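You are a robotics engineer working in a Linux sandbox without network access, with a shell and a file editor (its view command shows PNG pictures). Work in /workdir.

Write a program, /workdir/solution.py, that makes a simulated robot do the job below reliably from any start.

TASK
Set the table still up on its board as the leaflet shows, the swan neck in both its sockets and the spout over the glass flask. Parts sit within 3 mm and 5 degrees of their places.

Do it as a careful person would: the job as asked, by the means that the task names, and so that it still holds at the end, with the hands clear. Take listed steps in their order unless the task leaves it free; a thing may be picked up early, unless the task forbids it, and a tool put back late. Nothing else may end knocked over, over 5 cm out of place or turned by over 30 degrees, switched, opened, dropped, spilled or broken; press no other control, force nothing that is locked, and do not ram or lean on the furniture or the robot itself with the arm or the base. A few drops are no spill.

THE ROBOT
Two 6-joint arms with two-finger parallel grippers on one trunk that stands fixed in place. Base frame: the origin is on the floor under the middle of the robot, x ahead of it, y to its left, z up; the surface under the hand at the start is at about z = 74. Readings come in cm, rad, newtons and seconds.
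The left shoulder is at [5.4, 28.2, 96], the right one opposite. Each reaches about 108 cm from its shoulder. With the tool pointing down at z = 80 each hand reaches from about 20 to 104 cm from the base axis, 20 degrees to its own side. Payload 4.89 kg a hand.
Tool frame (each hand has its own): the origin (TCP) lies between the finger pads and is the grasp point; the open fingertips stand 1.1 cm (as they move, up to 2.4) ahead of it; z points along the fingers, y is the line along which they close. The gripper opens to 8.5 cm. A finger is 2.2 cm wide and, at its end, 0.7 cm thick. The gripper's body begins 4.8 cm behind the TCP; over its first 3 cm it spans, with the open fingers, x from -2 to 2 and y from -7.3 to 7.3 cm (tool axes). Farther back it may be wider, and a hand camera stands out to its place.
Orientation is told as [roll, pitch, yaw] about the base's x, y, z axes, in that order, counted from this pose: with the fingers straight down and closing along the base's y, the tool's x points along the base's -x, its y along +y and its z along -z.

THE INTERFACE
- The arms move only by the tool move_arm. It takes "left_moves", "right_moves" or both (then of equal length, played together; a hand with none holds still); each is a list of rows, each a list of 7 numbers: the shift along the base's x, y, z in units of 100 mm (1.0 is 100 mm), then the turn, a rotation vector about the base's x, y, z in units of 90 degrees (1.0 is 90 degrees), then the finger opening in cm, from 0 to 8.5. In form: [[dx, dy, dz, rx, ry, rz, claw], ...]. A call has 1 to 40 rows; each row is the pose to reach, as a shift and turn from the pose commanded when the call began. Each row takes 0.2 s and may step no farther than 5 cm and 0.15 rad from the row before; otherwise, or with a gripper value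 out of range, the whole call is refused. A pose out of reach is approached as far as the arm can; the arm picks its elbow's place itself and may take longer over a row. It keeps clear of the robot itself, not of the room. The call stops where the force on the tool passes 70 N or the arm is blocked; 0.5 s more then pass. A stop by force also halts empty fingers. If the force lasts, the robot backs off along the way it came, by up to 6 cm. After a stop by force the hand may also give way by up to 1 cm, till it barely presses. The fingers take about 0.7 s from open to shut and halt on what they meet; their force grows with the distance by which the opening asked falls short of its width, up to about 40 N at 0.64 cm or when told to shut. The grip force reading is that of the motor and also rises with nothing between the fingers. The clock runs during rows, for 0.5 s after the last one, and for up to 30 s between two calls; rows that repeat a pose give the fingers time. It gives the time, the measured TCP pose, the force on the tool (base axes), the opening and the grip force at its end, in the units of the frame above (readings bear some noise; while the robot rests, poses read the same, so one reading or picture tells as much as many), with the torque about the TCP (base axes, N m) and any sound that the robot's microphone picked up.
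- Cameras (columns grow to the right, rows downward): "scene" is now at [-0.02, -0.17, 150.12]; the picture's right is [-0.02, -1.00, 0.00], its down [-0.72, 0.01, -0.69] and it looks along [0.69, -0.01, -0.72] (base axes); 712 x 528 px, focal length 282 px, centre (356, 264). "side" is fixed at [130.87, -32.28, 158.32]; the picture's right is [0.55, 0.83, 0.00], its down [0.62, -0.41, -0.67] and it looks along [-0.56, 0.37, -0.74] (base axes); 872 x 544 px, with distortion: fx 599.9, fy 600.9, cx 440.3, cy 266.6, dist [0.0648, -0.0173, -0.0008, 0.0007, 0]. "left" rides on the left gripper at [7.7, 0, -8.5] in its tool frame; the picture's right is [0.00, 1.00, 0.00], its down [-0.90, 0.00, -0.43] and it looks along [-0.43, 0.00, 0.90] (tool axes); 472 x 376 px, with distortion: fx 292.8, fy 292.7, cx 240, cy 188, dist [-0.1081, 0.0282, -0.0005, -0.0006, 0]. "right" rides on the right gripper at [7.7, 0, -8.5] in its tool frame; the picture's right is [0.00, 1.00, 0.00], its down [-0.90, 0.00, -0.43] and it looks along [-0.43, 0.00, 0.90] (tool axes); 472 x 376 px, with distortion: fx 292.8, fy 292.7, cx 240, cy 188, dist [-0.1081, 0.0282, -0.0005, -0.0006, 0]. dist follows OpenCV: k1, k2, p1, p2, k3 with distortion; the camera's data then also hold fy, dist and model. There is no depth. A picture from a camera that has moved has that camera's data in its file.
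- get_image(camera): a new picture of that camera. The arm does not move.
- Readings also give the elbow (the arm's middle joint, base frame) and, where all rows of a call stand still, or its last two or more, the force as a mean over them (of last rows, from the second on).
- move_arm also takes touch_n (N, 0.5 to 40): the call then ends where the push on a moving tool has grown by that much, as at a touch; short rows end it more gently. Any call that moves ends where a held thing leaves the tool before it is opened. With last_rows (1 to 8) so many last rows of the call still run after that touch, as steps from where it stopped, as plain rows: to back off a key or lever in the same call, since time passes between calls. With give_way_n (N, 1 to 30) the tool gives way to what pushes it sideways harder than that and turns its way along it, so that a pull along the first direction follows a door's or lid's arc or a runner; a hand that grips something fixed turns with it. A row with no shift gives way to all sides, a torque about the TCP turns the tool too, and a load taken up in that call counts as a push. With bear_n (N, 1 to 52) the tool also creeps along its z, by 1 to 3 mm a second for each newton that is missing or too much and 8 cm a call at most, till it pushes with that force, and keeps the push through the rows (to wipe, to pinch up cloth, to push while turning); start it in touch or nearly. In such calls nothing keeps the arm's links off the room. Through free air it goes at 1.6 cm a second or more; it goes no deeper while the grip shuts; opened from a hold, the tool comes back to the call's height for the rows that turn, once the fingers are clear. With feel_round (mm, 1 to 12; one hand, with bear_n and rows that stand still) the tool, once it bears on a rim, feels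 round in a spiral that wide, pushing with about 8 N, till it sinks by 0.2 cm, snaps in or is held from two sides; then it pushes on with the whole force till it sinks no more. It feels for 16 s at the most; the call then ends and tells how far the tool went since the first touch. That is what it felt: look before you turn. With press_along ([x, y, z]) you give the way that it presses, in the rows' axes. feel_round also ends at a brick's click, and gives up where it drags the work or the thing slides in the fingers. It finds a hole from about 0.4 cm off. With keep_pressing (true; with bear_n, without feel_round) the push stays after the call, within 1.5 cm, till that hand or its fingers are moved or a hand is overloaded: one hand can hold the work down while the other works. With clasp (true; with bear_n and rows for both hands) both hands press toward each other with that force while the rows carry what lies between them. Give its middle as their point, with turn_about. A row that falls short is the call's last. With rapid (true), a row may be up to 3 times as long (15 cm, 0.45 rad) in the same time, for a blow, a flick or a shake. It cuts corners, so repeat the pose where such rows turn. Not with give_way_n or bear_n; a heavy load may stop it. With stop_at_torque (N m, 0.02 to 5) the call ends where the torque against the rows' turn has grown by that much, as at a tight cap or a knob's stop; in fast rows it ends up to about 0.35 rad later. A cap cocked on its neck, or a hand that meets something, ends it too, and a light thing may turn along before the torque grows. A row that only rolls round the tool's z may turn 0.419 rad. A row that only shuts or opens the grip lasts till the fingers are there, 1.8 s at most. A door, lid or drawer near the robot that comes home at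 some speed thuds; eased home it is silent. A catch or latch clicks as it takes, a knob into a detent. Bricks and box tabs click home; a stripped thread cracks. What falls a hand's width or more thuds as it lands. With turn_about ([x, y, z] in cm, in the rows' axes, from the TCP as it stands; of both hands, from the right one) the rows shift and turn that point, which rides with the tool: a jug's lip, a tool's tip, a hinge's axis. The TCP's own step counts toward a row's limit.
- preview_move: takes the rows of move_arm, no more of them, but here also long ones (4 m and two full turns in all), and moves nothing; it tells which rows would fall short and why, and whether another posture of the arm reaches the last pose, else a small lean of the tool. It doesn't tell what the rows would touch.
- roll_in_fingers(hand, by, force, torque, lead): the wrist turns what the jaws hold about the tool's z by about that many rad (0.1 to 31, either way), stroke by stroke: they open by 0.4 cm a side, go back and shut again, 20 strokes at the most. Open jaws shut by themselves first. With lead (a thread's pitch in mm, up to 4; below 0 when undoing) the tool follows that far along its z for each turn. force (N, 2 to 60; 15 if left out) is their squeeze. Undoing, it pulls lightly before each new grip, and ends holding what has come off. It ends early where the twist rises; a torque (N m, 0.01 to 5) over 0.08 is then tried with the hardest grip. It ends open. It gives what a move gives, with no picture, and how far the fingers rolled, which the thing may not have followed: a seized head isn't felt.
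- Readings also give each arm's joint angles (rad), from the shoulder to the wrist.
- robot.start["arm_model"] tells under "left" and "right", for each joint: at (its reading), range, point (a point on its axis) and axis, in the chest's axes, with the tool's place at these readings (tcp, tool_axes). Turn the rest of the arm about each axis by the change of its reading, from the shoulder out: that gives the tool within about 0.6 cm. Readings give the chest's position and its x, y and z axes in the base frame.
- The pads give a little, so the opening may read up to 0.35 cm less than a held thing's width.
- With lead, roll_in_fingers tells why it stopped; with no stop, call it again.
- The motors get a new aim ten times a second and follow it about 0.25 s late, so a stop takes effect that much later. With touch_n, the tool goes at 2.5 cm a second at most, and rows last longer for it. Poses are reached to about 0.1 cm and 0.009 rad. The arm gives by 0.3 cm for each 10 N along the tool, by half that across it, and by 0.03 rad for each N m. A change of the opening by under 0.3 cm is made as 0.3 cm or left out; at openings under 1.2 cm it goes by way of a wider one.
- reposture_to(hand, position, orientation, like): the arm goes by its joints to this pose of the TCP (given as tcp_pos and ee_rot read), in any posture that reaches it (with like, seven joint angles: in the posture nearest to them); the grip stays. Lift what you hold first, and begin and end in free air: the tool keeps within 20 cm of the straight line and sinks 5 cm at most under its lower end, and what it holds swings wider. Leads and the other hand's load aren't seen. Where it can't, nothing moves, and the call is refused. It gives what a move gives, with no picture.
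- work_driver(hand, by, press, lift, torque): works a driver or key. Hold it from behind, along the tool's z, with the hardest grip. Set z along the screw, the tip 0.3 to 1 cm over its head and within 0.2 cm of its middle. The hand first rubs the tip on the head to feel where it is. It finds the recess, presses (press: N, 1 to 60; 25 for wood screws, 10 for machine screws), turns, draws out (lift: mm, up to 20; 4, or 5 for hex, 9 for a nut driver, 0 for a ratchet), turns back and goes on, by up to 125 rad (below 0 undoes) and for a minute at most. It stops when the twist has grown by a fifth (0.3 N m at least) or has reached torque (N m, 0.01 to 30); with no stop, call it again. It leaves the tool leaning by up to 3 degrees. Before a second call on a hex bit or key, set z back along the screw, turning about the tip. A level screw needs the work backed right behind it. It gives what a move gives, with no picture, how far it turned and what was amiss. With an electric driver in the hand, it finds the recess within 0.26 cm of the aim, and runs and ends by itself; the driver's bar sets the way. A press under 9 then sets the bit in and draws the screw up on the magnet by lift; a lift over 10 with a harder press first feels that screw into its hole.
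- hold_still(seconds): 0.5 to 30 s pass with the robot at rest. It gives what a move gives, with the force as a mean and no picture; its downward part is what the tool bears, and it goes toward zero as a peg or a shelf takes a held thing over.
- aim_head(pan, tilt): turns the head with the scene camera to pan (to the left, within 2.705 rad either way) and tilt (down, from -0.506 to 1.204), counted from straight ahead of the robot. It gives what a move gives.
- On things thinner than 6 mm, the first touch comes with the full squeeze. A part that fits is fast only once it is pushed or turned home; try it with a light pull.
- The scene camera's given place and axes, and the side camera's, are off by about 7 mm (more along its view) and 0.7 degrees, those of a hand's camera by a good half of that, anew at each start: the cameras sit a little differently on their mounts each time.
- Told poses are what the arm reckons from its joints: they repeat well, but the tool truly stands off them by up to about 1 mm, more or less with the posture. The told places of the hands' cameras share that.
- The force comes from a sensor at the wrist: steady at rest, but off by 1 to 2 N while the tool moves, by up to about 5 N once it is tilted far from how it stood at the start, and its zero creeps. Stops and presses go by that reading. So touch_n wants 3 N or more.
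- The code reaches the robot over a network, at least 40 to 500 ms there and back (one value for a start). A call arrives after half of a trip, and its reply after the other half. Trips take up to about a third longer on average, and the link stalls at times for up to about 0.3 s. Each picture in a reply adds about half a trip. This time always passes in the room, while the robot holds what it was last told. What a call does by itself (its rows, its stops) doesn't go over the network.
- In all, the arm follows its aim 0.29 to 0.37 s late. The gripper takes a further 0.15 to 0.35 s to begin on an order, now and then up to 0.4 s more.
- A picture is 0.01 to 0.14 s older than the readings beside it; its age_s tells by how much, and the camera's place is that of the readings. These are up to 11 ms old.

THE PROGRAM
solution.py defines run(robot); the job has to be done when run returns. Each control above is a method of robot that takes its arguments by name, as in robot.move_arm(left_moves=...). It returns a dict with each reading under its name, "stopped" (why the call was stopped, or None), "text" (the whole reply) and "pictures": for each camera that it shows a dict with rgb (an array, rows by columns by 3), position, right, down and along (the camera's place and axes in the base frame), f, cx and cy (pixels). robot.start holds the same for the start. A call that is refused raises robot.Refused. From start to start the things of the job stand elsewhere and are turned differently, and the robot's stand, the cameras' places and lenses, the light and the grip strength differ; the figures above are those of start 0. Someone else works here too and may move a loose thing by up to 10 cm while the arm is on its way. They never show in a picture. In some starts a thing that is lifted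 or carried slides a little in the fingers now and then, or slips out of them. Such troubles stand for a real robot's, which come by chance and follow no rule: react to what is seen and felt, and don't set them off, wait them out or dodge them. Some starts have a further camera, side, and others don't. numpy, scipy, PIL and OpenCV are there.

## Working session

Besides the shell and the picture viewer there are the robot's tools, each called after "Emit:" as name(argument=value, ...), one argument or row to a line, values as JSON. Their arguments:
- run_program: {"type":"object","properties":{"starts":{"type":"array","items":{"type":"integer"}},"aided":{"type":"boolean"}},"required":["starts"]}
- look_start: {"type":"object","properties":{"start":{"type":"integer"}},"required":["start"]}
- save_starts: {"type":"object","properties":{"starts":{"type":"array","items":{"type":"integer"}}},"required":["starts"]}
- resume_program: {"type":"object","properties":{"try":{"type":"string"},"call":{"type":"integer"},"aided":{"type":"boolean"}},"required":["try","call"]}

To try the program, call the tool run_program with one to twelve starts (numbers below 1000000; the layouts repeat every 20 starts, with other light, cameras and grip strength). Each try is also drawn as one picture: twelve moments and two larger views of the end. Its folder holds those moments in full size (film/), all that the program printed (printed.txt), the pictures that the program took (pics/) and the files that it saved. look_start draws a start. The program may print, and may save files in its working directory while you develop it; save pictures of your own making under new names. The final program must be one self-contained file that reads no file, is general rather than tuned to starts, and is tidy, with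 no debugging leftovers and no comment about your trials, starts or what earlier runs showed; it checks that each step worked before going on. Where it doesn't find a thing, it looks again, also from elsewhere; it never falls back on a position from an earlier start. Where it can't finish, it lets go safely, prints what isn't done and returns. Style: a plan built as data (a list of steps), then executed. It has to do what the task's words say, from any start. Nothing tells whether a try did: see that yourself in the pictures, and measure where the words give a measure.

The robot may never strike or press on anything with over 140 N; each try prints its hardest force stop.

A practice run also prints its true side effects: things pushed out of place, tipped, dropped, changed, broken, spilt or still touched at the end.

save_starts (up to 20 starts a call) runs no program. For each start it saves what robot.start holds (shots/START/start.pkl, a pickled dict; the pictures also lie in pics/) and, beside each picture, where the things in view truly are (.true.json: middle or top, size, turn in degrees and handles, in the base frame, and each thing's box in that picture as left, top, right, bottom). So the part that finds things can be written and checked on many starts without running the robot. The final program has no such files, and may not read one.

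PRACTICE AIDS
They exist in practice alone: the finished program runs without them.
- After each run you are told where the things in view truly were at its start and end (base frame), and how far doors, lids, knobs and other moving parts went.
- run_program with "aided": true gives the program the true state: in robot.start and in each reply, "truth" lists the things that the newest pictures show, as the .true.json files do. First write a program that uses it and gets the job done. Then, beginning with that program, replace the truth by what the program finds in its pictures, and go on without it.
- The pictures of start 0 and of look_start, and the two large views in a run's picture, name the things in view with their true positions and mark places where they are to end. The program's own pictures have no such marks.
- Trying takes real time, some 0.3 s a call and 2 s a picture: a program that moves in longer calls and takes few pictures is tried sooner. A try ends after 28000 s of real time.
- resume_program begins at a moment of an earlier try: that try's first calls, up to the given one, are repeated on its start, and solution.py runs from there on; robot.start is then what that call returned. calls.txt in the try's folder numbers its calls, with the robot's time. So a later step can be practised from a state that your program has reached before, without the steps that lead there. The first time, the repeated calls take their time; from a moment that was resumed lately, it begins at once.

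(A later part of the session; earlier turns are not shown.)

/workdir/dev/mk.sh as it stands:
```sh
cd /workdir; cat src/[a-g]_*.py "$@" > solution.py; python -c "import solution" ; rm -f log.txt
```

```bash
cd /workdir; cat src/d_view.py src/d_wfind.py
```

```text
# ---------------------------------------------------------------- pictures

MID_TABLE = np.array(list(itertools.product(range(54, 86), range(-48, 49), [TABLE_Z])))


def ramp(values, zero, one):
    return np.clip((values - zero) / (one - zero), 0, 1)


def sample(image, pixels):
    pixels = pixels.astype(np.float32)
    return cv2.remap(image, pixels[..., 0], pixels[..., 1], cv2.INTER_LINEAR, borderMode=cv2.BORDER_REPLICATE)


def finger_tip(opening):
    """How far the fingertips stand ahead of the TCP."""
    return np.sqrt(5.7 ** 2 - (opening / 2 - 0.6) ** 2) - 3.28


@lru_cache(maxsize=64)
def finger_bars(opening):
    """The fingers and their links as bars: each one's frame in the tool, its half sizes, its half width at its end."""
    tip, half = finger_tip(opening), opening / 2
    inner, outer = (half + 0.75, tip - 4.45), (half + 2.55, tip - 5.1)
    swing = np.arcsin((half - 0.6) / 5.7) - 0.58
    crank = (3.06 + 3.17 * np.cos(swing), -8.35 - 3.17 * np.sin(swing))
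    links = [((half + 0.35, tip - 0.35), (half + 0.35, tip - 3.5), 0.35, 1.1, 1.1),
             ((half + 0.95, tip - 1.7), (half + 0.95, tip - 4.4), 0.35, 0.7, 0.7),
             (inner, outer, 0.4, 0.8, 0.8), (outer, crank, 0.5, 1.1, 1.3), (inner, (1.3, -7.75), 0.5, 1.3, 2.1)]
    bars = []
    for (start, end, thick, wide, flare), side in itertools.product(links, (-1, 1)):
        (y, z), (run, rise) = np.add(start, end) / 2, np.subtract(end, start)
        frame = pose((0, side * y, z), (np.arctan2(rise, side * run), 0, 0))
        bars.append((frame, np.array([wide, np.hypot(run, rise) / 2 + 0.35, thick]), flare))
    return bars


class Camera:
    """What is known of a camera: its true pose in its told frame, and how the table's paint looks to it."""

    def __init__(self):
        self.mount = np.eye(4)
        self.certainty = np.diag(np.repeat([0.45, 0.008], 3) ** -2.0)
        self.paint = None


class View:
    """One picture with its camera, and the hand that carries it, if any."""

    def __init__(self, picture, camera, tool=None, opening=8.5):
        axes = np.stack([picture["right"], picture["down"], picture["along"]], 1)
        self.told = pose(picture["position"], Rotation.from_matrix(axes).as_rotvec())
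        self.camera, self.tool, self.opening = camera, tool, opening
        self.focal = np.array([picture["f"], picture.get("fy", picture["f"])])
        self.centre = np.array([picture["cx"], picture["cy"]])
        self.lens = np.array(picture.get("dist", np.zeros(5)), float)
        self.rgb = np.asarray(picture["rgb"])[..., :3]
        self.size = np.array(self.rgb.shape[1::-1])
        r, g, b = np.moveaxis(np.log(cv2.GaussianBlur(self.rgb.astype(np.float32), (0, 0), 0.6) + 25), 2, 0)
        self.tones = np.dstack([(r + 2 * g + b) / 4, (r - b) * 0.9, (g - (r + b) / 2) * 1.2])

    @property
    def frame(self):
        return self.told @ self.camera.mount

    @cached_property
    def stuffs(self):
        """For each pixel how much it looks like each stuff; the last layer is 0 where the hand hides the room."""
        small = cv2.resize(self.tones, None, fx=0.25, fy=0.25, interpolation=cv2.INTER_AREA)
        free = ~self.behind_fingers(self.points_at(np.indices(small.shape[1::-1]).T.reshape(-1, 2) * 4 + 1.5, 40))
        if self.camera.paint is None:
            pixels = self.project(MID_TABLE[~self.behind_fingers(MID_TABLE)])
            self.camera.paint = np.median(sample(self.tones, pixels[None, self.within(pixels)])[0], 0)
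        tones, paint = small.reshape(-1, 3)[free], self.camera.paint
        for width in (0.08, 0.05):
            alike = tones[(np.abs(tones - paint) < np.array([8, 1, 0.5]) * width).all(1)]
            paint = np.median(alike, 0) if len(alike) > 500 else paint
        self.camera.paint = (self.camera.paint + paint) / 2
        light, warm, green = np.moveaxis(self.tones - paint, 2, 0)
        wood = ramp(warm, 0.2, 0.35) * ramp(warm, 0.9, 0.7) * ramp(green, 0.05, 0) * ramp(light, -1.3, -0.9)
        glass = ramp(green, 0.04, 0.1) * ramp(warm, 0.16, 0.06)
        paper = ramp(green, -0.02, -0.05) * ramp(warm, 0.04, 0.1) * ramp(warm, 0.42, 0.3) * ramp(light, -0.9, -0.6)
        metal = np.maximum(ramp(warm, 0.15, 0.4) * (1 - 0.45 * wood), 0.7 * ramp(light, -1.1, -1.5))
        iron = ramp(light, -0.45, -0.8) * ramp(warm, 0.35, 0.2)
        table = ramp(warm, 0.25, 0.1) * ramp(light, -0.95, -0.55) * (1 - glass) * (1 - paper)
        free = cv2.resize(free.reshape(small.shape[:2]).astype(np.float32), tuple(self.size))
        return (np.dstack([table, metal, iron, wood, glass, paper, 1 + 0 * table]) * free[..., None]).astype(np.float32)

    def project(self, points):
        local = carry(inverse(self.frame), points)
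        flat = np.clip(local[..., :2] / np.maximum(local[..., 2:], 0.1), -3, 3)
        x, y = flat[..., 0], flat[..., 1]
        k1, k2, p1, p2, k3 = self.lens
        rr = np.minimum(x * x + y * y, 2.0)
        gain = 1 + rr * (k1 + rr * (k2 + rr * k3))
        curved = np.stack([x * gain + 2 * p1 * x * y + p2 * (rr + 2 * x * x),
                           y * gain + 2 * p2 * x * y + p1 * (rr + 2 * y * y)], -1)
        return curved * self.focal + self.centre

    def points_at(self, pixels, depth):
        flat = cv2.undistortPoints(((pixels - self.centre) / self.focal)[:, None], np.eye(3), self.lens)[:, 0]
        return carry(self.frame, depth * np.c_[flat, np.ones(len(flat))])

    def within(self, pixels, margin=0):
        return ((pixels >= margin) & (pixels <= self.size - 1 - margin)).all(-1)

    def behind_fingers(self, points):
        hidden = np.zeros(len(points), bool)
        if self.tool is not None:
            for frame, size, _ in finger_bars(round(self.opening, 1)):
                back = inverse(self.tool @ frame)
                near, far = ray_spans(carry(back, points), carry(back, self.frame[:3, 3]), -size - 0.08, size + 0.08)
                hidden |= far > near
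        return hidden

    def shows(self, points, things):
        """Which points are hidden neither by the hand nor by the things."""
        eye = self.frame[:3, 3]
        seen = ~self.behind_fingers(points)
        for name, frame in things.items():
            back, shape = inverse(frame), SHAPES[name]
            local, local_eye = carry(back, points), carry(back, eye)
            off_ray = np.linalg.norm(np.cross(shape.middle - local_eye, unit(local - local_eye)), axis=1)
            asked = seen & (off_ray < shape.radius)
            if asked.any():
                seen[asked] = ~shape.hides(local[asked], local_eye)
        return seen

    def edges(self, name, things, reach):
        """Pairs the visible edge points of one of the things with edges in the picture.

        Gives the points, their outward normals in the picture, how far out the picture's edge lies
        and how much to trust it; None where too little is in view.
        """
        shape, frame = SHAPES[name], things[name]
        middle = carry(frame, shape.middle)
        extent = shape.radius * self.focal[0] / np.linalg.norm(middle - self.frame[:3, 3])
        if not self.within(self.project(middle), -1.5 * extent):
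            return None
        points, along, away, stuff = shape.edges(carry(inverse(frame), self.frame[:3, 3]))
        points, along, away = carry(frame, points), along @ frame[:3, :3].T, away @ frame[:3, :3].T
        pixels = self.project(points)
        keep = np.flatnonzero(self.within(pixels, 4))
        keep = keep[thinned(np.c_[pixels[keep], points[keep] @ self.frame[:3, 2] * 6], 2 + reach / 2)]
        keep = keep[self.shows(points[keep] + 0.06 * away[keep], things)]
        if len(keep) < 12:
            return None
        points, pixels = points[keep], pixels[keep]
        normals = unit(self.project(points + 0.01 * along[keep]) - pixels)[:, ::-1] * [1, -1]
        normals[((self.project(points + 0.01 * away[keep]) - pixels) * normals).sum(1) < 0] *= -1
        return points, normals, *self.nearest_edges(pixels, normals, stuff[keep], reach)

    def nearest_edges(self, pixels, normals, stuff, reach):
        span = int(np.ceil(reach * 1.5)) + 1
        steps = np.arange(-span - 0.5, span + 0.75, 0.5)
        lines = pixels[:, None] + steps[:, None] * normals[:, None]
        sideways = normals[:, None, ::-1] * [1, -1]
        tones = sum(sample(self.tones, lines + side * sideways) for side in (-1.3, 0, 1.3)) / 3
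        strength = np.linalg.norm(tones[:, 2:] - tones[:, :-2], axis=-1)
        before, here, after, steps = strength[:, :-2], strength[:, 1:-1], strength[:, 2:], steps[2:-2]
        own = sample(self.stuffs, lines)[np.arange(len(lines)), :, stuff]
        fading = np.where(stuff[:, None] == UNSEEN, 0, own[:, :-4] - own[:, 4:])
        sense = ramp(fading, -0.35, -0.1)
        merit = np.sqrt(here) * ((here > before) & (here >= after)) * np.exp(-0.5 * (steps / reach) ** 2)
        merit *= (0.15 + sense) * (1 + np.clip(fading, 0, 0.5))
        best = np.arange(len(pixels)), merit.argmax(1)
        bend = np.minimum(before[best] - 2 * here[best] + after[best], -1e-6)
        offsets = steps[best[1]] + np.clip(0.25 * (before[best] - after[best]) / bend, -0.5, 0.5)
        return offsets, ramp(here[best], 0.015, 0.085) * (merit[best] > 0) * (0.2 + 0.8 * sense[best])


# ---------------------------------------------------------------- finding and measuring

CELL = 0.5
LEVEL = 1.5
WIDE, CLOSE = (9, 7, 5, 4, 3, 3, 2, 1.5), (5, 4, 3, 2, 1.5, 1.5)

# How a thing may differ from its guess: spreads of three shifts and three turns in the anchor's frame.
Leeway = namedtuple("Leeway", "anchor spreads")


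def standing(name, frame, shift=2.0, turn=0.3, height=0.02, lean=0.0):
    turn = 0.0 if KINDS[name].fold == 0 and lean_of(frame) < 0.3 else turn
    return Leeway(pose(frame[:3, 3]), np.array([shift, shift, height, lean, lean, turn]))


def twist_rows(frame, points, gradients):
    """How the pixel offsets change as the points are shifted and turned in the given frame."""
    return np.c_[gradients @ frame[:3, :3], np.cross(points - frame[:3, 3], gradients) @ frame[:3, :3]]


def fit(views, things, leeways, reaches=WIDE, learn=False):
    """Lays the edges of the things with a leeway on those in the views. Gives their poses.

    With learn, the cameras' mounts are corrected along with them.
    """
    cameras = list({id(view.camera): view.camera for view in views}.values()) if learn else []
    slots = {key: slice(6 * index, 6 * index + 6) for index, key in enumerate([*leeways, *cameras])}
    scales = np.concatenate([leeway.spreads for leeway in leeways.values()] + [np.ones(6)] * len(cameras))
    prior = block_diag(np.eye(6 * len(leeways)), *[camera.certainty for camera in cameras])
    state, placed, mounts = np.zeros(len(scales)), dict(things), [camera.mount for camera in cameras]
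    for reach in reaches:
        normal, pull = prior.copy(), -prior @ state
        for view, name in itertools.product(views, leeways):
            if not (paired := view.edges(name, placed, reach)):
                continue
            points, normals, offsets, trust = paired
            pixels = view.project(points)
            weights = 0.2 * trust / (1 + (2 * offsets / reach) ** 2) ** 2
            gradients = np.stack([((view.project(points + 1e-3 * axis) - pixels) * normals).sum(1) * 1e3
                                  for axis in np.eye(3)], 1)
            rows = np.zeros((len(points), len(state)))
            rows[:, slots[name]] = twist_rows(placed[name] @ inverse(things[name]) @ leeways[name].anchor,
                                              points, gradients)
            if learn:
                rows[:, slots[view.camera]] = -twist_rows(view.frame, points, gradients)
            rows *= scales
            normal += rows.T @ (rows * weights[:, None])
            pull += rows.T @ (weights * offsets)
        state += np.linalg.solve(normal, pull)
        moves = {key: pose(*np.split((state * scales)[slot], 2)) for key, slot in slots.items()}
        for name, (anchor, _) in leeways.items():
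            placed[name] = anchor @ moves[name] @ inverse(anchor) @ things[name]
        for camera, mount in zip(cameras, mounts):
            camera.mount = mount @ moves[camera]
    for camera in cameras:
        doubt = np.linalg.inv(normal)[slots[camera], slots[camera]]
        camera.certainty = np.linalg.inv(doubt + np.diag(np.repeat([0.01, 0.0003], 3) ** 2))
    return {name: placed[name] for name in leeways}


class Match(namedtuple("Match", "frame edges crown inside outside points")):
    """How well views bear out a thing at a pose: its edges, those of its upper part, its colour, its surroundings."""

    @property
    def score(self):
        return self.edges * ramp(self.inside, -0.3, 0.7) * ramp(self.outside, 0.2, 0.9)

    @property
    def evidence(self):
        return (self.edges - 0.4) * self.points


def agreement(offsets, trust):
    return np.sqrt(trust) * np.exp(-0.5 * (offsets / 0.9) ** 2)


def match(views, things, name):
    shape, frame = SHAPES[name], things[name]
    index = shape.sparse[shape.stuff[shape.sparse] != UNSEEN]
    index = index[::1 + len(index) // 300]
    skin, outward = carry(frame, (shape.points + 0.1 * shape.normals)[index]), shape.normals[index] @ frame[:3, :3].T
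    edges, crown, inside, outside = ([np.zeros(0)] for _ in range(4))
    for view in views:
        if not (paired := view.edges(name, things, 1.5)):
            continue
        points, normals, offsets, trust = paired
        edges.append(agreement(offsets, trust))
        crown.append(edges[-1][points[:, 2] > 0.6 * skin[:, 2].max() + 0.4 * skin[:, 2].min()])
        seen = view.within(view.project(skin)) & ((outward * unit(view.frame[:3, 3] - skin)).sum(1) > 0.35)
        seen[seen] = view.shows(skin[seen], things)
        columns, rows = np.round(view.project(skin[seen])).astype(int).T
        inside.append(view.stuffs[rows, columns, shape.stuff[index[seen]]])
        beyond = view.project(points) + 2.5 * normals
        beyond = beyond[view.shows(view.points_at(beyond, 100), things)]
        if len(beyond):
            outside.append(1 - sample(view.stuffs, beyond[None])[0, :, shape.stuff[0]])
    edges, crown, inside, outside = map(np.concatenate, (edges, crown, inside, outside))
    return Match(frame, edges.sum() / (len(edges) + 5), crown.sum() / (len(crown) + 3), inside.sum() / (len(inside) + 2),
                 (outside.sum() + 2) / (len(outside) + 2), len(edges))


def best_views(views, point, most):
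    """The views that show a point from nearest, with the hand out of the way."""
    ring = point + 3 * np.array([[1, 0, 0], [-1, 0, 0], [0, 1, 0], [0, -1, 0], [0, 0, 1]])
    merits = [(view.within(view.project(ring)) & ~view.behind_fingers(ring)).mean() ** 2
              / np.linalg.norm(view.frame[:3, 3] - point) for view in views]
    return [views[index] for index in np.argsort(merits)[::-1][:most] if merits[index] > 0]


class Chart:
    """What the views show above each spot of the table, level by level."""

    def __init__(self, views, low=(25, -75), high=(130, 75), on_wood=False):
        self.views, self.on_wood, self.levels = views, on_wood, {}
        self.spots = np.stack(np.meshgrid(*[np.arange(a, b, CELL) for a, b in zip(low, high)], [TABLE_Z],
                                          indexing="ij"), -1)[:, :, 0]

    def level(self, index):
        if index not in self.levels:
            total = np.zeros((*self.spots.shape[:2], UNSEEN + 1), np.float32)
            for view in self.views:
                pixels = view.project(self.spots + UP * index * LEVEL)
                total += sample(view.stuffs, pixels) * view.within(pixels)[..., None]
            self.levels[index] = np.moveaxis(total / (total[..., -1:] + 0.15), 2, 0).copy()
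        return self.levels[index]

    def table(self):
        """The table top's lowest and highest x and y."""
        labels, _ = ndimage.label(ndimage.binary_opening(self.level(0)[TABLE] > 0.5, iterations=3))
        top = labels == 1 + np.bincount(labels.ravel(), minlength=2)[1:].argmax()
        ends = []
        for mask, marks in ((top.T, self.spots[:, 0, 0]), (top, self.spots[0, :, 1])):
            runs = np.array([marks[row][[0, -1]] for row in mask if row.sum() > 40] or [marks[[0, -1]]])
            ends.append((np.percentile(runs[:, 0], 35), np.percentile(runs[:, 1], 65)))
        return np.array(ends).T

    def votes(self, name, stance):
        """For each spot, how much it looks as if the thing stood there with bare table round it."""
        shape = SHAPES[name]
        points, stuff = carry(stance, shape.points[shape.sparse]), shape.stuff[shape.sparse]
        half = int(np.abs(points[:, :2]).max() / CELL) + 7
        cells = np.round(points[:, :2] / CELL).astype(int) + half
        levels = np.round(points[:, 2] / LEVEL).astype(int)
        voting = (stuff != UNSEEN) & ((shape.normals[shape.sparse] @ stance[2, :3]) > -0.5)
        weights = shape.weights * voting / (shape.weights @ voting)
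        inside = 0
        for level, kind in set(zip(levels[voting], stuff[voting])):
            kernel, chosen = np.zeros((2 * half + 1,) * 2, np.float32), (levels == level) & (stuff == kind)
            np.add.at(kernel, tuple(cells[chosen].T), weights[chosen])
            inside = inside + cv2.filter2D(self.level(level)[kind], -1, kernel, borderType=cv2.BORDER_CONSTANT)
        if TABLE in stuff:
            return inside
        bare = np.ones((2 * half + 1,) * 2, bool)
        bare[tuple(cells[voting].T)] = False
        distance = ndimage.distance_transform_edt(ndimage.binary_opening(bare, iterations=2, border_value=1)) * CELL
        ring = ((distance > 0.6) & (distance < 2.2)).astype(np.float32)
        ground = np.minimum(self.level(0)[TABLE] + self.level(1)[WOOD] * self.on_wood, 1)
        around = cv2.filter2D(ground, -1, ring / ring.sum(), borderType=cv2.BORDER_CONSTANT)
        return inside * (0.15 + around)

    def guesses(self, name, stance=np.eye(4), turns=None):
        """Spots where a thing may stand in the given way, best first, each as its likeliest poses."""
        if turns is None:
            fold = KINDS[name].fold if lean_of(stance) < 0.3 else 1
            turns = np.radians(np.arange(0, 360 / fold, 5 if SHAPES[name].radius > 9 else 10) if fold else [0])
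        stances = [spun(turn) @ stance for turn in turns]
        votes = np.stack([self.votes(name, turned) for turned in stances])
        best = votes.max(0)
        peaks = np.argwhere((best == ndimage.maximum_filter(best, 9)) & (best > max(0.5 * best.max(), 0.08)))
        for row, column in peaks[np.argsort(-best[tuple(peaks.T)])]:
            window = np.s_[max(row - 2, 0):row + 3, max(column - 2, 0):column + 3]
            near, spots = votes[:, window[0], window[1]].reshape(len(turns), -1), self.spots[window].reshape(-1, 3)
            tops = near.max(1)
            ways = np.flatnonzero((tops == ndimage.maximum_filter(tops, 5, mode="wrap")) & (tops > 0.85 * tops.max()))
            yield [pose(spots[near[way].argmax()]) @ stances[way] for way in ways[np.argsort(-tops[ways])][:5]]


def settled(views, things, name, guesses, reaches=WIDE, **spreads):
    """The best match of a thing, fitted from each of the guesses."""
    views, matches = best_views(views, carry(guesses[0], SHAPES[name].middle), 4), []
    for guess in guesses:
        placed = {**things, name: guess}
        placed.update(fit(views, placed, {name: standing(name, guess, **spreads)}, reaches))
        matches.append(match(views, placed, name))
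    return max(matches, key=lambda found: found.evidence)


def lookalikes(name, frame):
    """The poses in which a thing looks the same."""
    steps = KINDS[name].fold or 24
    return np.array([frame @ spun(2 * np.pi * step / steps) for step in range(steps)])


def skin_of(things, fine=False):
    skins = [carry(frame, SHAPES[name].points[SHAPES[name].fine if fine else SHAPES[name].sparse])
             for name, frame in things.items()]
    return np.concatenate([np.zeros((0, 3)), *skins])


def top_of(name, frame):
    return skin_of({name: frame})[:, 2].max()


def apart(name, first, second):
    """How far any point of a thing lies apart in two poses."""
    return np.linalg.norm(skin_of({name: first}) - skin_of({name: second}), axis=1).max()


def without(things, *names):
    return {name: frame for name, frame in things.items() if name not in names}


def overlaps(name, frame, things):
    """Whether a thing at this pose would share its footprint with one of the things."""
    others = skin_of(things)
    gaps, _ = cKDTree(others[others[:, 2] > TABLE_Z + 0.1, :2]).query(skin_of({name: frame})[:, :2])
    return (gaps < 0.5).mean() > 0.2


def identify(chart, things, names, least=0.22):
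    """Finds the named things upright on the spots that the known things leave free; surest first."""
    options = []
    for name in names:
        spots = (poses for poses in itertools.islice(chart.guesses(name), 25) if not overlaps(name, poses[0], things))
        options += [(name, settled(chart.views, things, name, poses)) for poses in itertools.islice(spots, 5)]
    found = {}
    for name, option in sorted(options, key=lambda pair: -pair[1].score):
        if name not in found and option.score > least and not overlaps(name, option.frame, {**things, **found}):
            found[name] = option.frame
    return found


@lru_cache
def stances_of(name):
    """The likeliest poses in which a part can rest on a flat top at the origin."""
    shape, stances = SHAPES[name], [np.eye(4)]
    middle = shape.points[shape.fine].mean(0)
    planes = ConvexHull(shape.points[shape.sparse] - middle).equations
    feet = -planes[:, :3] * planes[:, 3:]
    stable = planes[(feet @ planes[:, :3].T + planes[:, 3]).max(1) < 0.02]
    for *down, depth in stable[np.argsort(-stable[:, 3])]:
        ups = np.array([stance[2, :3] for stance in stances])
        if down[2] < 0.7 and (lookalikes(name, np.eye(4))[:, :3, :3] @ down @ ups.T).min() > -np.cos(0.5):
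            turn = pose(turn=Rotation.align_vectors([-UP], [down])[0].as_rotvec())
            stances.append(pose(-depth * UP) @ turn @ pose(-middle))
    return stances[:5]


def beyond_board(board, points):
    """How far points lie outside the board's outline."""
    return (np.abs(carry(inverse(board), points)[..., :2]) - (14.5, 6.5)).max(-1)


def identify_fallen(chart, things, name):
    """Finds a part in any pose on the table or the board, by edges that the other things don't account for."""
    views, solid = chart.views, cKDTree(skin_of(without(things, "board"), fine=True))
    known = [cKDTree(np.concatenate([np.zeros((1, 2))] + [view.project(paired[0]) for other in things
                                                          if (paired := view.edges(other, things, 0.5))]))
             for view in views]

    def possible(frame, give):
        skin = skin_of({name: frame})
        floor = TABLE_Z + BOARD_TOP * (beyond_board(things["board"], skin) < -give)
        return (solid.query(skin)[0] < 0.3).mean() < 0.12 and (skin[:, 2] - floor).min() > -0.6

    def evidence(frame):
        total = 0
        for view, tree in zip(views, known):
            if paired := view.edges(name, {**things, name: frame}, 1.5):
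                total += (agreement(*paired[2:]) - 0.3)[tree.query(view.project(paired[0]))[0] > 2].sum()
        return total

    guesses = []
    for stance, height in itertools.product(stances_of(name), (0, BOARD_TOP)):
        spots = (poses[:3] for poses in chart.guesses(name, raised(stance, height)) if possible(poses[0], 2)
                 and not (height and beyond_board(things["board"], carry(poses[0], SHAPES[name].middle)) > 1.5))
        guesses += itertools.islice(spots, 4)
    options = [settled(views, things, name, poses, (13, 11, *WIDE), height=0.5, lean=0.15) for poses in guesses]
    merits = [evidence(option.frame) * ramp(option.score, 0, 0.3) * possible(option.frame, 0.5) for option in options]
    if max(merits, default=0) < 40:
        return {}
    frame = options[np.argmax(merits)].frame
    if lean_of(frame) < 0.14 and beyond_board(things["board"], skin_of({name: frame})).min() > 0:
        frame = settled(views, things, name, [set_upright(frame, TABLE_Z)]).frame
    return {name: frame}


def askew(name, seat):
    """Ways in which a part may sit badly: the neck leaning in its sockets, another part caught on a rim."""
    if name == "neck":
        high, low = np.add(NECK_ENDS, 1.2 * UP)
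        return [seat @ pose(low, unit(high - low) * lean) @ pose(-low) for lean in (-0.24, -0.12, 0.12, 0.24)]
    return [raised(seat, 0.8) @ pose(turn=0.3 * spun(way)[:3, 0]) for way in np.radians(range(0, 360, 60))]


def find_seated(views, things, name, seats):
    """The best match of a part at one of the seats: upright, or askew where that shows clearly better."""
    upright = settled(views, things, name, seats, shift=0.7, turn=0.1)
    guesses = [frame for seat in seats for frame in (seat, *askew(name, seat))]
    leaning = settled(views, things, name, guesses, shift=0.7, turn=0.1, height=0.4, lean=0.1)
    return leaning if leaning.edges > 1.15 * upright.edges else upright


def identify_neck(chart, things):
    """Finds the pipe rest, and the neck if it stands on it."""
    found = identify(chart, things, ["rest"])
    if found:
        turned = [found["rest"] @ spun(turn) for turn in (0, np.pi)]
        neck = find_seated(chart.views, things, "neck", [raised(rest, NECK_ON_REST) for rest in turned])
        if neck.score > 0.3:
            rest = min(turned, key=lambda frame: np.linalg.norm(turn_between(frame, neck.frame)))
            found = {"rest": rest, "neck": neck.frame}
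    return found


def spout_match(views, things, frame):
    return match(views, {**things, "cooler": frame, "spout": frame}, "spout")


def aim_spout(views, things, frame):
    """The cooler's pose, turned about its axis till the spout lies where the views show it."""
    views = best_views(views, frame[:3, 3], 5)
    turned = [frame @ spun(turn) for turn in np.radians(range(0, 360, 2))]
    return max((spout_match(views, things, frame) for frame in turned), key=lambda found: found.evidence).frame


def borne_out(views, things, name, least):
    """Whether the views show a thing's edges at its pose; of the cooler, those of the spout too."""
    if name == "cooler" and (spout := spout_match(views, things, things[name])).points > 20 and spout.edges < 0.25:
        return False
    return match(views, things, name).edges > least


def recognise(views, parts):
    """Finds the things on the table, and corrects the cameras' mounts by them."""
    found = identify(Chart(views), {}, ["board", "boiler", "trivet"], least=0.1)
    if not found:
        return found
    found = fit(views, found, {name: standing(name, frame) for name, frame in found.items()}, learn=True)
    chart = Chart(views)
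    for guess, *_ in itertools.islice(chart.guesses("leaflet", turns=np.radians(np.arange(-135, -45, 3))), 1):
        found.update(fit(views, {"leaflet": guess}, {"leaflet": standing("leaflet", guess)}, (14, 12, 9, 7, 5, 3)))
    found.update(identify_neck(chart, found))
    found.update(identify(chart, found, [name for name in parts if name not in (*found, "neck")]))
    leeways = {name: standing(name, frame, 0.5, 0.05) for name, frame in without(found, "leaflet").items()}
    near = [view for view in views if view.tool is not None]
    for camera in {view.camera for view in near}:
        camera.certainty = Camera().certainty
        fit([view for view in near if view.camera is camera], found, leeways, CLOSE, learn=True)
    found.update(fit(near, found, leeways, CLOSE[2:]))
    if "cooler" in found:
        found["cooler"] = aim_spout(near, found, found["cooler"])
    return found
```

```bash
cd /workdir; cat src/e_arm.py src/f_route.py; cat dev/hooks.py dev/topple.py dev/drop.py
```

```text
# ---------------------------------------------------------------- arms

DOWNWARD = np.diag([-1.0, 1.0, -1.0, 1.0])
MOST_ROWS = 40
Posture = namedtuple("Posture", "stretch slack roll outward links")


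class Trouble(Exception):
    """Something did not go as planned."""


def tool_pose(place, yaw=0.0, tilt=0.0):
    """The tool pointing down, tilted ahead (away from its camera) and then turned."""
    return pose(place, UP * yaw) @ pose(turn=(0, -tilt, 0)) @ DOWNWARD


def line(start, end, step=3.5, turn=0.11, spin=0.0, eased=True):
    """Poses on the way from start to end; spin tells which way round the vertical to go."""
    rest = turn_between(start, spun(-spin) @ end)
    shift = end[:3, 3] - start[:3, 3]
    size = max(np.linalg.norm(shift) / step, (abs(spin) + np.linalg.norm(rest)) / turn)
    rows = max(1, int(np.ceil(size)))
    speeds = np.r_[0.3, 0.65, np.ones(rows - 1), 0.65, 0.3] if eased and rows > 1 else np.ones(rows)
    way = []
    for share in np.cumsum(speeds) / speeds.sum():
        tool = spun(share * spin) @ pose(turn=share * rest) @ start
        tool[:3, 3] = start[:3, 3] + share * shift
        way.append(tool)
    return way


class Arm:
    """One arm: what it can reach, what it last read, and the calls that move it."""

    def __init__(self, robot, hand):
        self.robot, self.hand, self.reading = robot, hand, robot.start
        model = robot.start["arm_model"][hand]
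        point, axis = np.array(model["point"]), np.array(model["axis"])
        self.foot = point[0] + robot.start["chest position"]
        self.side = np.sign(point[0, 1])
        self.offset = (point[5] - point[0]) @ axis[1]
        self.upper, self.fore = (np.linalg.norm(np.cross(point[b] - point[a], axis[1])) for a, b in ((1, 3), (3, 4)))
        self.wrist = abs((point[6] - point[5]) @ axis[5])
        self.flange = abs((point[5] - model["tcp"]) @ axis[6])
        self.limits = np.array(model["range"])[[1, 3, 4, 6]]
        self.aim, self.claw, self.gripped = self.tool, 8.5, None

    @property
    def tool(self):
        turn = Rotation.from_euler("xyz", self.reading[f"{self.hand}_ee_rot"]).as_rotvec()
        return pose(self.reading[f"{self.hand}_tcp_pos"], turn) @ DOWNWARD

    @property
    def across(self):
        """The turn about the vertical that lays the y axis along the line in which the fingers close."""
        return spun(np.arctan2(self.tool[1, 1], self.tool[0, 1]) - np.pi / 2)

    @property
    def opening(self):
        return self.reading[f"{self.hand}_grip_width"]

    @property
    def lost_hold(self):
        return self.gripped is not None and (self.opening < self.gripped - 0.6
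                                             or "left the tool" in (self.reading["stopped"] or ""))

    def posture(self, tools):
        """For tool poses: cm left to full stretch, rad left to a joint's limit, and where the links lie."""
        ahead, along = -tools[..., :3, 0], tools[..., :3, 2]
        hub = tools[..., :3, 3] - self.flange * along - self.foot
        span = np.maximum(np.hypot(hub[..., 0], hub[..., 1]), abs(self.offset) + 1)
        heading = np.arctan2(hub[..., 1], hub[..., 0]) - np.arcsin(self.offset / span)
        outward = np.stack([np.cos(heading), np.sin(heading), 0 * heading], -1)
        normal = np.cross(UP, outward)
        crank = unit(np.cross(along, normal))
        knuckle = hub - self.wrist * crank
        far, high = (knuckle * outward).sum(-1), knuckle[..., 2]
        length = np.hypot(far, high)
        bend = np.arccos(np.clip((length ** 2 - self.upper ** 2 - self.fore ** 2) / (2 * self.upper * self.fore), -1, 1))
        lift = np.arctan2(far, high) - np.arctan2(self.fore * np.sin(bend), self.upper + self.fore * np.cos(bend))
        pitch = lift + bend + np.arctan2(crank[..., 2], (crank * outward).sum(-1))
        roll = np.arctan2((np.cross(ahead, crank) * along).sum(-1), (ahead * crank).sum(-1))
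        joints = np.stack([lift, bend, pitch, roll], -1)
        slack = np.minimum(joints - self.limits[:, 0], self.limits[:, 1] - joints).min(-1)
        slack = np.minimum(slack, 0.8 - np.abs((along * normal).sum(-1)))
        elbow = self.upper * (np.sin(lift)[..., None] * outward + np.cos(lift)[..., None] * UP)
        forearm_end = knuckle - self.offset * normal
        links = [knuckle, (knuckle + forearm_end) / 2] + [forearm_end + share * (elbow - forearm_end)
                                                          for share in (0, 0.2, 0.4, 0.6)]
        return Posture(self.upper + self.fore - length, slack, roll, outward, np.stack(links, -2) + self.foot)

    def drawn_in(self, tools, spare=0.9):
        """The same poses, those out of reach drawn toward the shoulder."""
        tools = np.array(tools)
        for _ in range(4):
            posture = self.posture(tools)
            tools[..., :3, 3] -= posture.outward * np.maximum(spare - posture.stretch, 0)[..., None]
        return tools

    def spin_between(self, start, end):
        """The turn about the vertical from start to end that the last joint can follow."""
        posture = self.posture(np.array([start, end]))
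        headings = np.arctan2(posture.outward[:, 1], posture.outward[:, 0])
        rough = np.diff(posture.roll + headings)[0]
        twist = Rotation.from_rotvec(turn_between(start, end)).as_quat()
        return rough + wrapped(2 * np.arctan2(twist[2], twist[3]) - rough)

    def follow(self, way, claw=None, **options):
        """Plays the poses. Tells whether the tool got to the last one without a stop."""
        self.claw = self.claw if claw is None else float(np.clip(claw, 0, 8.5))
        for first in range(0, len(way), MOST_ROWS):
            batch = way[first:first + MOST_ROWS]
            rows = [[*((tool[:3, 3] - self.aim[:3, 3]) / 10).tolist(),
                     *(turn_between(self.aim, tool) / (np.pi / 2)).tolist(), self.claw] for tool in batch]
            self.reading = self.robot.move_arm(**{f"{self.hand}_moves": rows}, **options)
            arrived = (not self.reading["stopped"] and np.linalg.norm((self.tool - batch[-1])[:3, 3]) < 0.6
                       and np.linalg.norm(turn_between(batch[-1], self.tool)) < 0.04)
            self.aim = between(batch[-1], self.tool, 0.3 if arrived and "bear_n" not in options else 1)
            if self.lost_hold:
                raise Trouble("it slipped out of the fingers")
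            if not arrived:
                return False
        return True

    def go(self, tool, claw=None, step=3.5, **options):
        return self.follow(line(self.aim, tool, step, spin=self.spin_between(self.aim, tool)), claw, **options)

    def swing(self, tool, claw=None):
        """Goes through free air to a pose, or as near to it as the arm reaches."""
        self.follow(self.drawn_in(line(self.aim, tool, 4.5, 0.13, self.spin_between(self.aim, tool)), 2), claw)

    def rise_to(self, height, step=2.0):
        if height > self.aim[2, 3] + 0.3:
            self.follow(self.drawn_in(line(self.aim, raised(self.aim, height - self.aim[2, 3]), step)))

    def rest(self):
        self.reading = self.robot.hold_still(seconds=0.5)

    def set_claw(self, opening):
        self.follow([self.aim], opening)
        self.rest()


# ---------------------------------------------------------------- choosing grips and ways

TILTS = np.radians([0, 8, 15, 21, 27, 34, 41, -12, -22, -32])
STEEP_TILTS = np.radians([-90, -75, -60, -50, -40, -30, -15, 0, 15, 30, 40, 50, 60, 75])
OPEN_TO_TAKE, OPEN_TO_LEAVE = 2.2, 1.1
EMPTY_HEIGHT, CARRY_HEIGHT = 10.5, 3.0
ROOMY = 2.5
STRAIGHT = np.arange(0, 5, 1.5)[:, None] * UP
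LINK_RADII = np.array([5.0, 5.0, 5.5, 5.0, 5.0, 5.5])

# An arm takes a thing with the tool at `take` and sets it down at `goal` with the tool at `leave`.
Move = namedtuple("Move", "cost arm take leave goal width")


@lru_cache(maxsize=64)
def hand_balls(opening):
    """Balls (x, y, z, radius) in the tool frame that fill the fingers, the gripper and its camera."""
    balls = [(0, y, -6.9, 2.1) for y in (-1.3, 1.3)] + [(0, y, -8, 2.2) for y in (-4, 4)]
    balls += [(0, 0, z, 4.2) for z in (-11, -15, -19)] + [(0, 0, -24, 5.5), (4.5, 0, -10, 2.5), (8.2, 0, -9.7, 2.8)]
    for frame, (wide, long, thick), flare in finger_bars(opening):
        for share in np.linspace(0, 1, int(long / thick * 1.1) + 1):
            half = wide + share * (flare - wide) - thick + 0.05
            balls += [(*carry(frame, (x, (2 * share - 1) * (long - thick), 0)), thick + 0.05)
                      for x in np.linspace(-half, half, int(half / thick * 1.2) + 2)]
    return np.array(balls)


class Space:
    """The room that some things leave on the table, and how good tool poses are in it."""

    def __init__(self, things, table):
        self.tree, self.table = cKDTree(skin_of(things, fine=True)), table

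    def clearance(self, arm, tools, balls):
        centres = np.einsum("...ij,nj->...ni", tools[..., :3, :3], balls[:, :3]) + tools[..., None, :3, 3]
        centres, radii = np.concatenate([centres, arm.posture(tools).links], -2), np.r_[balls[:, 3], LINK_RADII]
        gaps = np.minimum(self.table[1, 0] - centres[..., 0], centres[..., 2] - TABLE_Z + 0.3)
        for chosen, most in ((radii < 1, 3.1), (radii >= 1, 8.1)):
            found = self.tree.query(centres[..., chosen, :], distance_upper_bound=most)[0]
            gaps[..., chosen] = np.minimum(gaps[..., chosen], found)
        return np.minimum((gaps - radii).min(-1), ROOMY)

    def risks(self, arm, ways, openings):
        """What the nearness of things says against each way, with the fingers at each of the openings."""
        gaps = np.min([self.clearance(arm, ways, hand_balls(opening)) for opening in openings], (0, 2))
        return np.where(gaps > 0.1, 3 * np.exp(-gaps / 0.6) + 4 * ramp(gaps, 0.35, 0.1), np.inf)

    def way(self, arm, end, load=()):
        """Up, across and down to the end pose, as low as keeps the hand and its load clear."""
        start, balls = arm.aim, np.concatenate([hand_balls(round(arm.opening, 1)), np.reshape(load, (-1, 4))])
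        ends = np.array([start, end])
        bottoms = np.array([(carry(tool, balls[:, :3])[:, 2] - balls[:, 3]).min() for tool in ends])
        spin, near = arm.spin_between(start, end), np.linalg.norm((start - end)[:2, 3]) < 2.5
        near = near and np.linalg.norm(turn_between(start, end)) < 0.2
        needed = min(self.clearance(arm, ends, balls).min() - 0.2, ROOMY) if near else ROOMY
        usual = TABLE_Z + (CARRY_HEIGHT if len(load) else EMPTY_HEIGHT)
        lowest, best = bottoms.max() if near else max(bottoms.min(), usual), None
        for level in np.arange(lowest, lowest + 25, 1.5):
            first, second = (raised(tool, max(level - bottom, 0)) for tool, bottom in zip(ends, bottoms))
            legs = [arm.drawn_in(line(a, b, step, spin=turn)) for a, b, step, turn in
                    ((start, first, 2, 0), (first, second, 3, spin), (second, end, 2, 0))]
            margin = self.clearance(arm, legs[1], balls).min() - needed
            margin = min(margin, 20 * (arm.posture(np.concatenate(legs)).slack.min() - 0.02))
            if best is None or margin > best[0]:
                best = margin, list(np.concatenate(legs))
            if margin >= 0:
                break
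        return best[1] if best[0] > -1.5 else None


def toppled(frame):
    return lean_of(frame) > 0.7


@lru_cache
def holds_of(name, lying):
    """The ways to hold a thing: tool poses in its frame, the widths gripped, and what speaks against each."""
    skin, holds = cKDTree(skin_of({name: np.eye(4)}, fine=True)), []
    for grip, tilt in itertools.product(*((KINDS[name].lying, STEEP_TILTS) if lying else (KINDS[name].grips, TILTS))):
        back = 0.9 * np.sin(tilt) if grip.depth < 1 and not lying else 0
        tool = grip.frame @ tool_pose((0, 0, 0), 0, tilt) @ pose((-back, 0, grip.depth - finger_tip(grip.width)))
        balls = hand_balls(grip.width + OPEN_TO_LEAVE)
        gap = (skin.query(carry(tool, balls[:, :3]))[0] - balls[:, 3]).min()
        if gap > 0.05:
            holds.append((tool, grip.width, grip.cost + tilt ** 2 * (5.2 if tilt < 0 else 4) + 3 * ramp(gap, 0.35, 0)))
    return [np.array(column) for column in zip(*holds)]


def strains(arm, ways):
    """What the arm's reach and joints say against each way."""
    posture = arm.posture(ways)
    stretch, slack = posture.stretch.min(-1), posture.slack.min(-1)
    strain = 2 * np.exp((1 - stretch) / 1.5) + np.exp(-slack / 0.2) + 0.05 * posture.roll[..., 0] ** 2
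    return np.where((stretch > 0.8) & (slack > 0.12), strain, np.inf)


def best_move(arms, space, name, source, goal, lifts=STRAIGHT):
    """The arm and grip that bring a thing from source to goal most safely, or None."""
    holds, widths, hold_costs = holds_of(name, toppled(source))
    ends = [np.stack([pose(lift) @ lookalikes(name, frame) @ holds[:, None] for lift in shifts], 2)
            for frame, shifts in ((source, STRAIGHT), (goal, lifts))]
    options = []
    for arm in arms:
        costs = np.stack([strains(arm, ways) for ways in ends], 1)
        options += [(hold_costs[hold] + costs[hold].min(1).sum(), arm, hold, costs[hold]) for hold in range(len(holds))]
    best = Move(np.inf, *[None] * 5)
    for bound, arm, hold, costs in sorted(options, key=lambda option: option[0]):
        if bound >= best.cost:
            break
        for cost, ways, more in zip(costs, ends, (OPEN_TO_TAKE, OPEN_TO_LEAVE)):
            reached = np.isfinite(cost)
            cost[reached] += space.risks(arm, ways[hold, reached], (widths[hold], min(widths[hold] + more, 8.5)))
        take, leave = (ways[hold, cost.argmin(), 0] for ways, cost in zip(ends, costs))
        move = Move(hold_costs[hold] + costs.min(1).sum(), arm, take, leave, leave @ inverse(holds[hold]), widths[hold])
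        across = line(raised(take, 10), raised(leave, 10), spin=arm.spin_between(take, leave))
        if move.cost < best.cost and arm.posture(arm.drawn_in(across)).slack.min() > 0.02:
            best = move
    return best if best.arm else None


def free_spots(table, things, name):
    """Roomy places on the table that both arms reach well, best first."""
    near, tree = table[0, 0], cKDTree(skin_of({k: v for k, v in things.items() if k != name})[:, :2])
    spots = np.stack(np.meshgrid(np.arange(near + 9, near + 45, 2), np.arange(-36, 37, 2.0)), -1).reshape(-1, 2)
    room = tree.query(spots)[0] - SHAPES[name].radius
    inside = ((spots > table[0] + 8) & (spots < table[1] - 8)).all(1)
    merit = np.minimum(room, 7) - 0.1 * np.hypot(spots[:, 0] - near - 15, spots[:, 1])
    chosen = []
    for spot in spots[inside & (room > 2)][np.argsort(-merit[inside & (room > 2)])]:
        if len(chosen) < 3 and all(np.linalg.norm(spot - other) > 10 for other in chosen):
            chosen.append(spot)
    return [pose((*spot, TABLE_Z)) for spot in chosen]


def places_aside(table, things, name):
    """Where a part can be stood: the neck on its rest, another on a free spot."""
    if name == "neck":
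        return [raised(things["rest"], NECK_ON_REST)] if "rest" in things else []
    turns = np.radians(range(0, 360, 60) if KINDS[name].fold else [0])
    return [spot @ spun(turn) for spot in free_spots(table, things, name) for turn in turns]


def next_move(arms, table, things, name, goal, lifts, may_roll=True):
    """The move to the goal, or the first on a safer way there with a new grip; and whether it is the last."""
    source, space = things[name], Space(without(things, name), table)
    direct = best_move(arms, space, name, source, goal, lifts)
    options = [(direct.cost + 20 * toppled(source), direct, True)] if direct else []
    for aside in () if options and options[0][0] < 6 else places_aside(table, things, name):
        first = best_move(arms, space, name, source, aside)
        if second := first and best_move(arms, space, name, aside, goal, lifts):
            options.append((first.cost + second.cost + 2, first, False))
    if options:
        return min(options, key=lambda option: option[0])[1:]
    if may_roll and toppled(source):
        spots, turns = free_spots(table, things, name)[:1], np.radians(range(0, 360, 45))
        for stance, spot, turn in itertools.product(stances_of(name)[1:], spots, turns):
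            first = best_move(arms, space, name, source, spot @ spun(turn) @ stance)
            if first and next_move(arms, table, {**things, name: first.goal}, name, goal, lifts, False)[0]:
                return first, False
    return None, False


# ---- dev hooks
import pickle as _pk, sys as _sys, time as _time, traceback as _tb
_FULL=dict(burner='spirit burner',sieve='brass sieve',trivet='iron trivet',boiler='copper boiler',column='copper column',dome='onion dome',flask='glass flask',cooler='copper cooler',neck='swan neck pipe',rest='pipe rest',board='still board',leaflet='leaflet')
_LOG=[];_T={};_J=[];_OUT=open('log.txt','w')
def _p(*a): print(*a,file=_OUT,flush=True)
def _r(a,n=2): return np.round(a,n).tolist()
def _stack(): return '/'.join(f.name for f in _tb.extract_stack() if f.name in Job.__dict__ and f.name not in('look','do','work','advance'))
def tool_of(o,h): return pose(o[h+'_tcp_pos'],Rotation.from_euler('xyz',o[h+'_ee_rot']).as_rotvec())@DOWNWARD
def _true(o,tool):
    t=[t for t in o.get('truth') or [] if len(_J)>1 and t['name']==_FULL.get(_J[1])]
    if not t: return ''
    t=t[0]; return 'TRUE %s y%d t%d z%s'%(t['centre'],t['yaw'],t['tilt'],t['foot_top_z'][0])+(' inhand %s'%_r(carry(inverse(tool),t['centre']),1) if tool is not None and _J[0].load is not None else '')
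def _err(k,f):
    t=_T.get(_FULL[k])
    if not t: return ''
    y=np.radians(t['yaw']); c=np.array([*t['centre'][:2],t['foot_top_z'][0]])
    if k=='cooler': c[:2]-=1.72*np.array([np.cos(y),np.sin(y)])
    fold=KINDS[k].fold
    return '%s err %s %s'%(k,_r(f[:3,3]-c),'%.1f'%np.degrees(wrapped(yaw_of(f)-y,2*np.pi/fold)) if fold else '')
class _Robot:
    def __init__(s,r): s.r=r; s.start=r.start; s.Refused=r.Refused; s.n=0; s.t=0
    def __getattr__(s,k):
        def f(**kw):
            o=getattr(s.r,k)(**kw); s.n+=1; j=_J[0]; s.t=o.get('time',s.t)
            if k=='get_image':
                h=kw['camera']; p=dict(o['pictures'][h]); a=[a for a in j.arms if a.hand==h]
                for t in o.get('truth') or []: _T[t['name']]=t
                p.update(tag=_stack(),cam=h,truth=o.get('truth'),tool=a[0].tool if a else None,w=a[0].opening if a else 8.5,call=s.n,part=_J[1] if len(_J)>1 else None,
                  things=dict(j.things),held=j.load.held if j.load else None,mount=j.cameras[h].mount,paint=j.cameras[h].paint,certainty=j.cameras[h].certainty,table=j.table); _LOG.append(p)
                _p(s.n,'  look',len(_LOG)-1,p['tag'],_true(o,a[0].tool if a else None))
            else:
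                h=[q[:-6] for q in kw if q.endswith('_moves')]; h=h[0] if h else s.__dict__.get('h','left'); s.h=h
                _p(s.n,' ',k[:4],h[0],len(kw.get(h+'_moves',[])),_stack(),'t',o['time'],o[h+'_tcp_pos'],'F',o[h+'_wrist_force'],'M',o[h+'_torque'],'w',o[h+'_grip_width'],o[h+'_grip_force'],(o['stopped'] or '').replace('the force on the tool changed by as much as was asked; the commanded pose now lies on the row','touch')[:160],_true(o,tool_of(o,h)) if j.load is not None else '',*[f'{q}={o[q]}' for q in o if 'sound' in q or 'hear' in q])
                for t in o.get('truth') or []: _T[t['name']]=t
                for l in o['text'].split('\n'):
                    if any(w in l for w in('sound','thud','heard','click','microphone')) and 'truth' not in l: _p('     TEXT',l[:300])
            return o
        return f
def _wrap(name,after):
    old=getattr(Job,name)
    def new(self,*a,**k):
        if name=='do': _J[1:]=[a[0].part]; _p('==',a[0].part)
        try: o=old(self,*a,**k)
        except Exception as e:
            if not hasattr(e,'told'): e.told=1; _p('   TROUBLE',e if isinstance(e,Trouble) else _tb.format_exc())
            raise
        after(self,o,*a); return o
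    setattr(Job,name,new)
_init=Job.__init__
def _i(self,r): _J[:]=[self]; _init(self,r)
Job.__init__=_i
_SUM=[]
def _lower(j,o,tool): a=j.load.arm; h=(a.tool-tool)[2,3]; _p('   lower high %.2f'%h,'xy',_r((a.tool-tool)[:2,3]),'turn',_r(turn_between(tool,a.tool),3)); _SUM.append('%s%.2f'%(j.load.name[:3],h))
_wrap('lower',_lower)
_wrap('do',lambda *a:None); _wrap('work',lambda *a:None); _wrap('unload',lambda *a:None)
_wrap('review',lambda j,o:_p('   NOTE review',[(k[:3],)+tuple(_r(np.array(match([View(p,j.cameras[p['cam']],p['tool'],p['w']) for p in _LOG[-3:]],j.things,k)[1::4]))) for k in PARTS]))
_wrap('approach',lambda j,o,step:_p('   move',o[0].arm.hand,'cost %.1f'%o[0].cost,'tilt %.0f'%np.degrees(np.arcsin(-o[0].take[2,0])),'w',o[0].width,o[1]))
_wrap('refind',lambda j,o,name,view,*a:_p('   refind 0',_err(name,j.things[name]),_r(match([view],j.things,name)[1:])))
_wrap('line_up',lambda j,o,step:_p('   line_up',_err(step.part,j.load.frame),*[_err(k,j.things[k]) for k in step.on]))
_wrap('show',lambda j,o:_p('   NOTE show',_err(j.load.name,j.load.frame)))
_wrap('search',lambda j,o,name:(_p('   NOTE search',_err(name,j.things[name]),'lean %.0f'%np.degrees(lean_of(j.things[name])),name in j.done),_EV.append('search '+name[:3]+('=done' if name in j.done else ''))))
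_EV=[]
_fs=Load.follow_slide
def _fs2(self,view):
    h=self.held; o=_fs(self,view)
    if o: _p('   NOTE slid',_r((self.held-h)[:3,3]),_r(np.degrees(turn_between(h,self.held)),1)); _EV.append('slid '+self.name[:3])
    return o
Load.follow_slide=_fs2
def _final(r):
    for t in r.r.get_image(camera='scene').get('truth') or []: _T[t['name']]=t
    if 'still board' not in _T: return
    b=_T['still board']; B=pose([*b['centre'][:2],74],UP*np.radians(b['yaw'])); out=[]
    for st in PLAN:
        t=_T.get(_FULL[st.part]); y=np.radians(t['yaw']); c=np.array([*t['centre'][:2],t['foot_top_z'][0]])
        if st.part=='cooler': c[:2]-=1.72*np.array([np.cos(y),np.sin(y)])
        d=carry(inverse(B),c)-st.seat; fold=KINDS[st.part].fold
        a=np.degrees(wrapped(y-yaw_of(B),2*np.pi/fold)) if fold else 0
        out.append('%s %.2f'%(st.part[:3],np.linalg.norm(d))+(' y%.0f'%a if abs(a)>1.5 else '')+(' t%d'%t['tilt'] if t['tilt'] else '')); _p('FINAL',st.part,_r(d),a,t['tilt'])
    print('final',', '.join(out))
_run=run
def run(robot):
    r=_Robot(robot)
    try: _run(r)
    except Trouble: pass
    finally:
        _pk.dump(_LOG,open('shots.pkl','wb')); _p(' '.join(_SUM)); print('highs',*[q for q in _SUM if abs(float(q[3:]))>.2],'|',', '.join(_EV)); _final(r)

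import random as _rnd
_DROPS=None; _fo=Arm.follow
_SETS=[['burner','sieve','neck'],['flask','dome'],['cooler','boiler','neck'],['column','flask','neck']]
def _follow(self,way,claw=None,**o):
    global _DROPS
    j=_J[0]
    if _DROPS is None: _DROPS=list(_SETS[_PICK(j)])
    if j.load and j.load.arm is self and j.load.name in _DROPS and _stack().endswith('hover/travel') and len(way)>8:
        name=j.load.name; _DROPS.remove(name); sp=free_spots(j.table,j.things,name)[0]; opts=[]
        for yaw in np.radians(range(0,360,45)):
            for sg in (1,-1):
                f=spun(yaw)@pose(turn=(.6*sg,0,0) if name=='neck' else (0,0,0))
                t=(f@inverse(j.load.held)) if name=='neck' else tool_pose((0,0,0),yaw,-.85*sg)
                P=skin_of({name:t@j.load.held}); t=pose(sp[:3,3]-[*P.mean(0)[:2],P[:,2].min()-1.5])@t
                opts.append((float(strains(self,t[None])+Space(j.things,j.table).risks(self,t[None,None],[round(min(8.5,self.opening+3),1)])[0])+_rnd.random(),t))
        c,t=min(opts,key=lambda q:q[0]); j.travel(self,t); g=self.gripped; self.gripped=None; _fo(self,[self.aim]*3,self.opening+3); self.reading=self.robot.hold_still(seconds=2)
        self.rise_to(95); self.gripped=g; self.reading=self.robot.hold_still(seconds=2)
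        self.robot.get_image(camera='scene'); t=_T[_FULL[name]]
        print('DROP',name,'-> tilt',t['tilt'],'call',self.robot.n)
        self.reading['stopped']='left the tool'
        raise Trouble('dropped')
    return _fo(self,way,claw,**o)
Arm.follow=_follow
def _PICK(j): return int(abs(j.robot.start['left_tcp_pos'][0])*100)%len(_SETS)

import random as _rnd
_DROPS=['sieve','column','dome','flask','cooler','neck']; _fo=Arm.follow; _RANGE=(.05,.5)
def _follow(self,way,claw=None,**o):
    j=_J[0]
    if j.load and j.load.arm is self and j.load.name in _DROPS and _stack().endswith('hover/travel') and len(way)>8:
        name=j.load.name; _DROPS.remove(name); k=min(int(len(way)*_rnd.uniform(*_RANGE)),len(way)-1,34); w=way[:k+5]+[way[-1]]*max(0,k+5-len(way))
        rows=[[*((t[:3,3]-self.aim[:3,3])/10).tolist(),*(turn_between(self.aim,t)/(np.pi/2)).tolist(),0. if i<k else float(min(self.opening+2.5,8.5))] for i,t in enumerate(w)]
        self.reading=self.robot.move_arm(**{self.hand+'_moves':rows}); self.aim=w[-1]; self.claw=rows[-1][-1]; self.reading=self.robot.hold_still(seconds=2)
        self.robot.get_image(camera='scene'); t=_T[_FULL[name]]
        print('DROP',name,'%d/%d h%.0f'%(k,len(way),(way[min(k+1,len(way)-1)]@j.load.held)[2,3]-74),'-> tilt',t['tilt'],'z',t['foot_top_z'][0],'board',_r(carry(inverse(j.things['board']),t['centre'])[:2],0),'call',self.robot.n)
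        self.reading['stopped']='left the tool'
        raise Trouble('dropped')
    return _fo(self,way,claw,**o)
Arm.follow=_follow
```

```bash
cd /workdir; sh dev/mk.sh dev/hooks.py dev/topple.py
```

```text
(no output)
```

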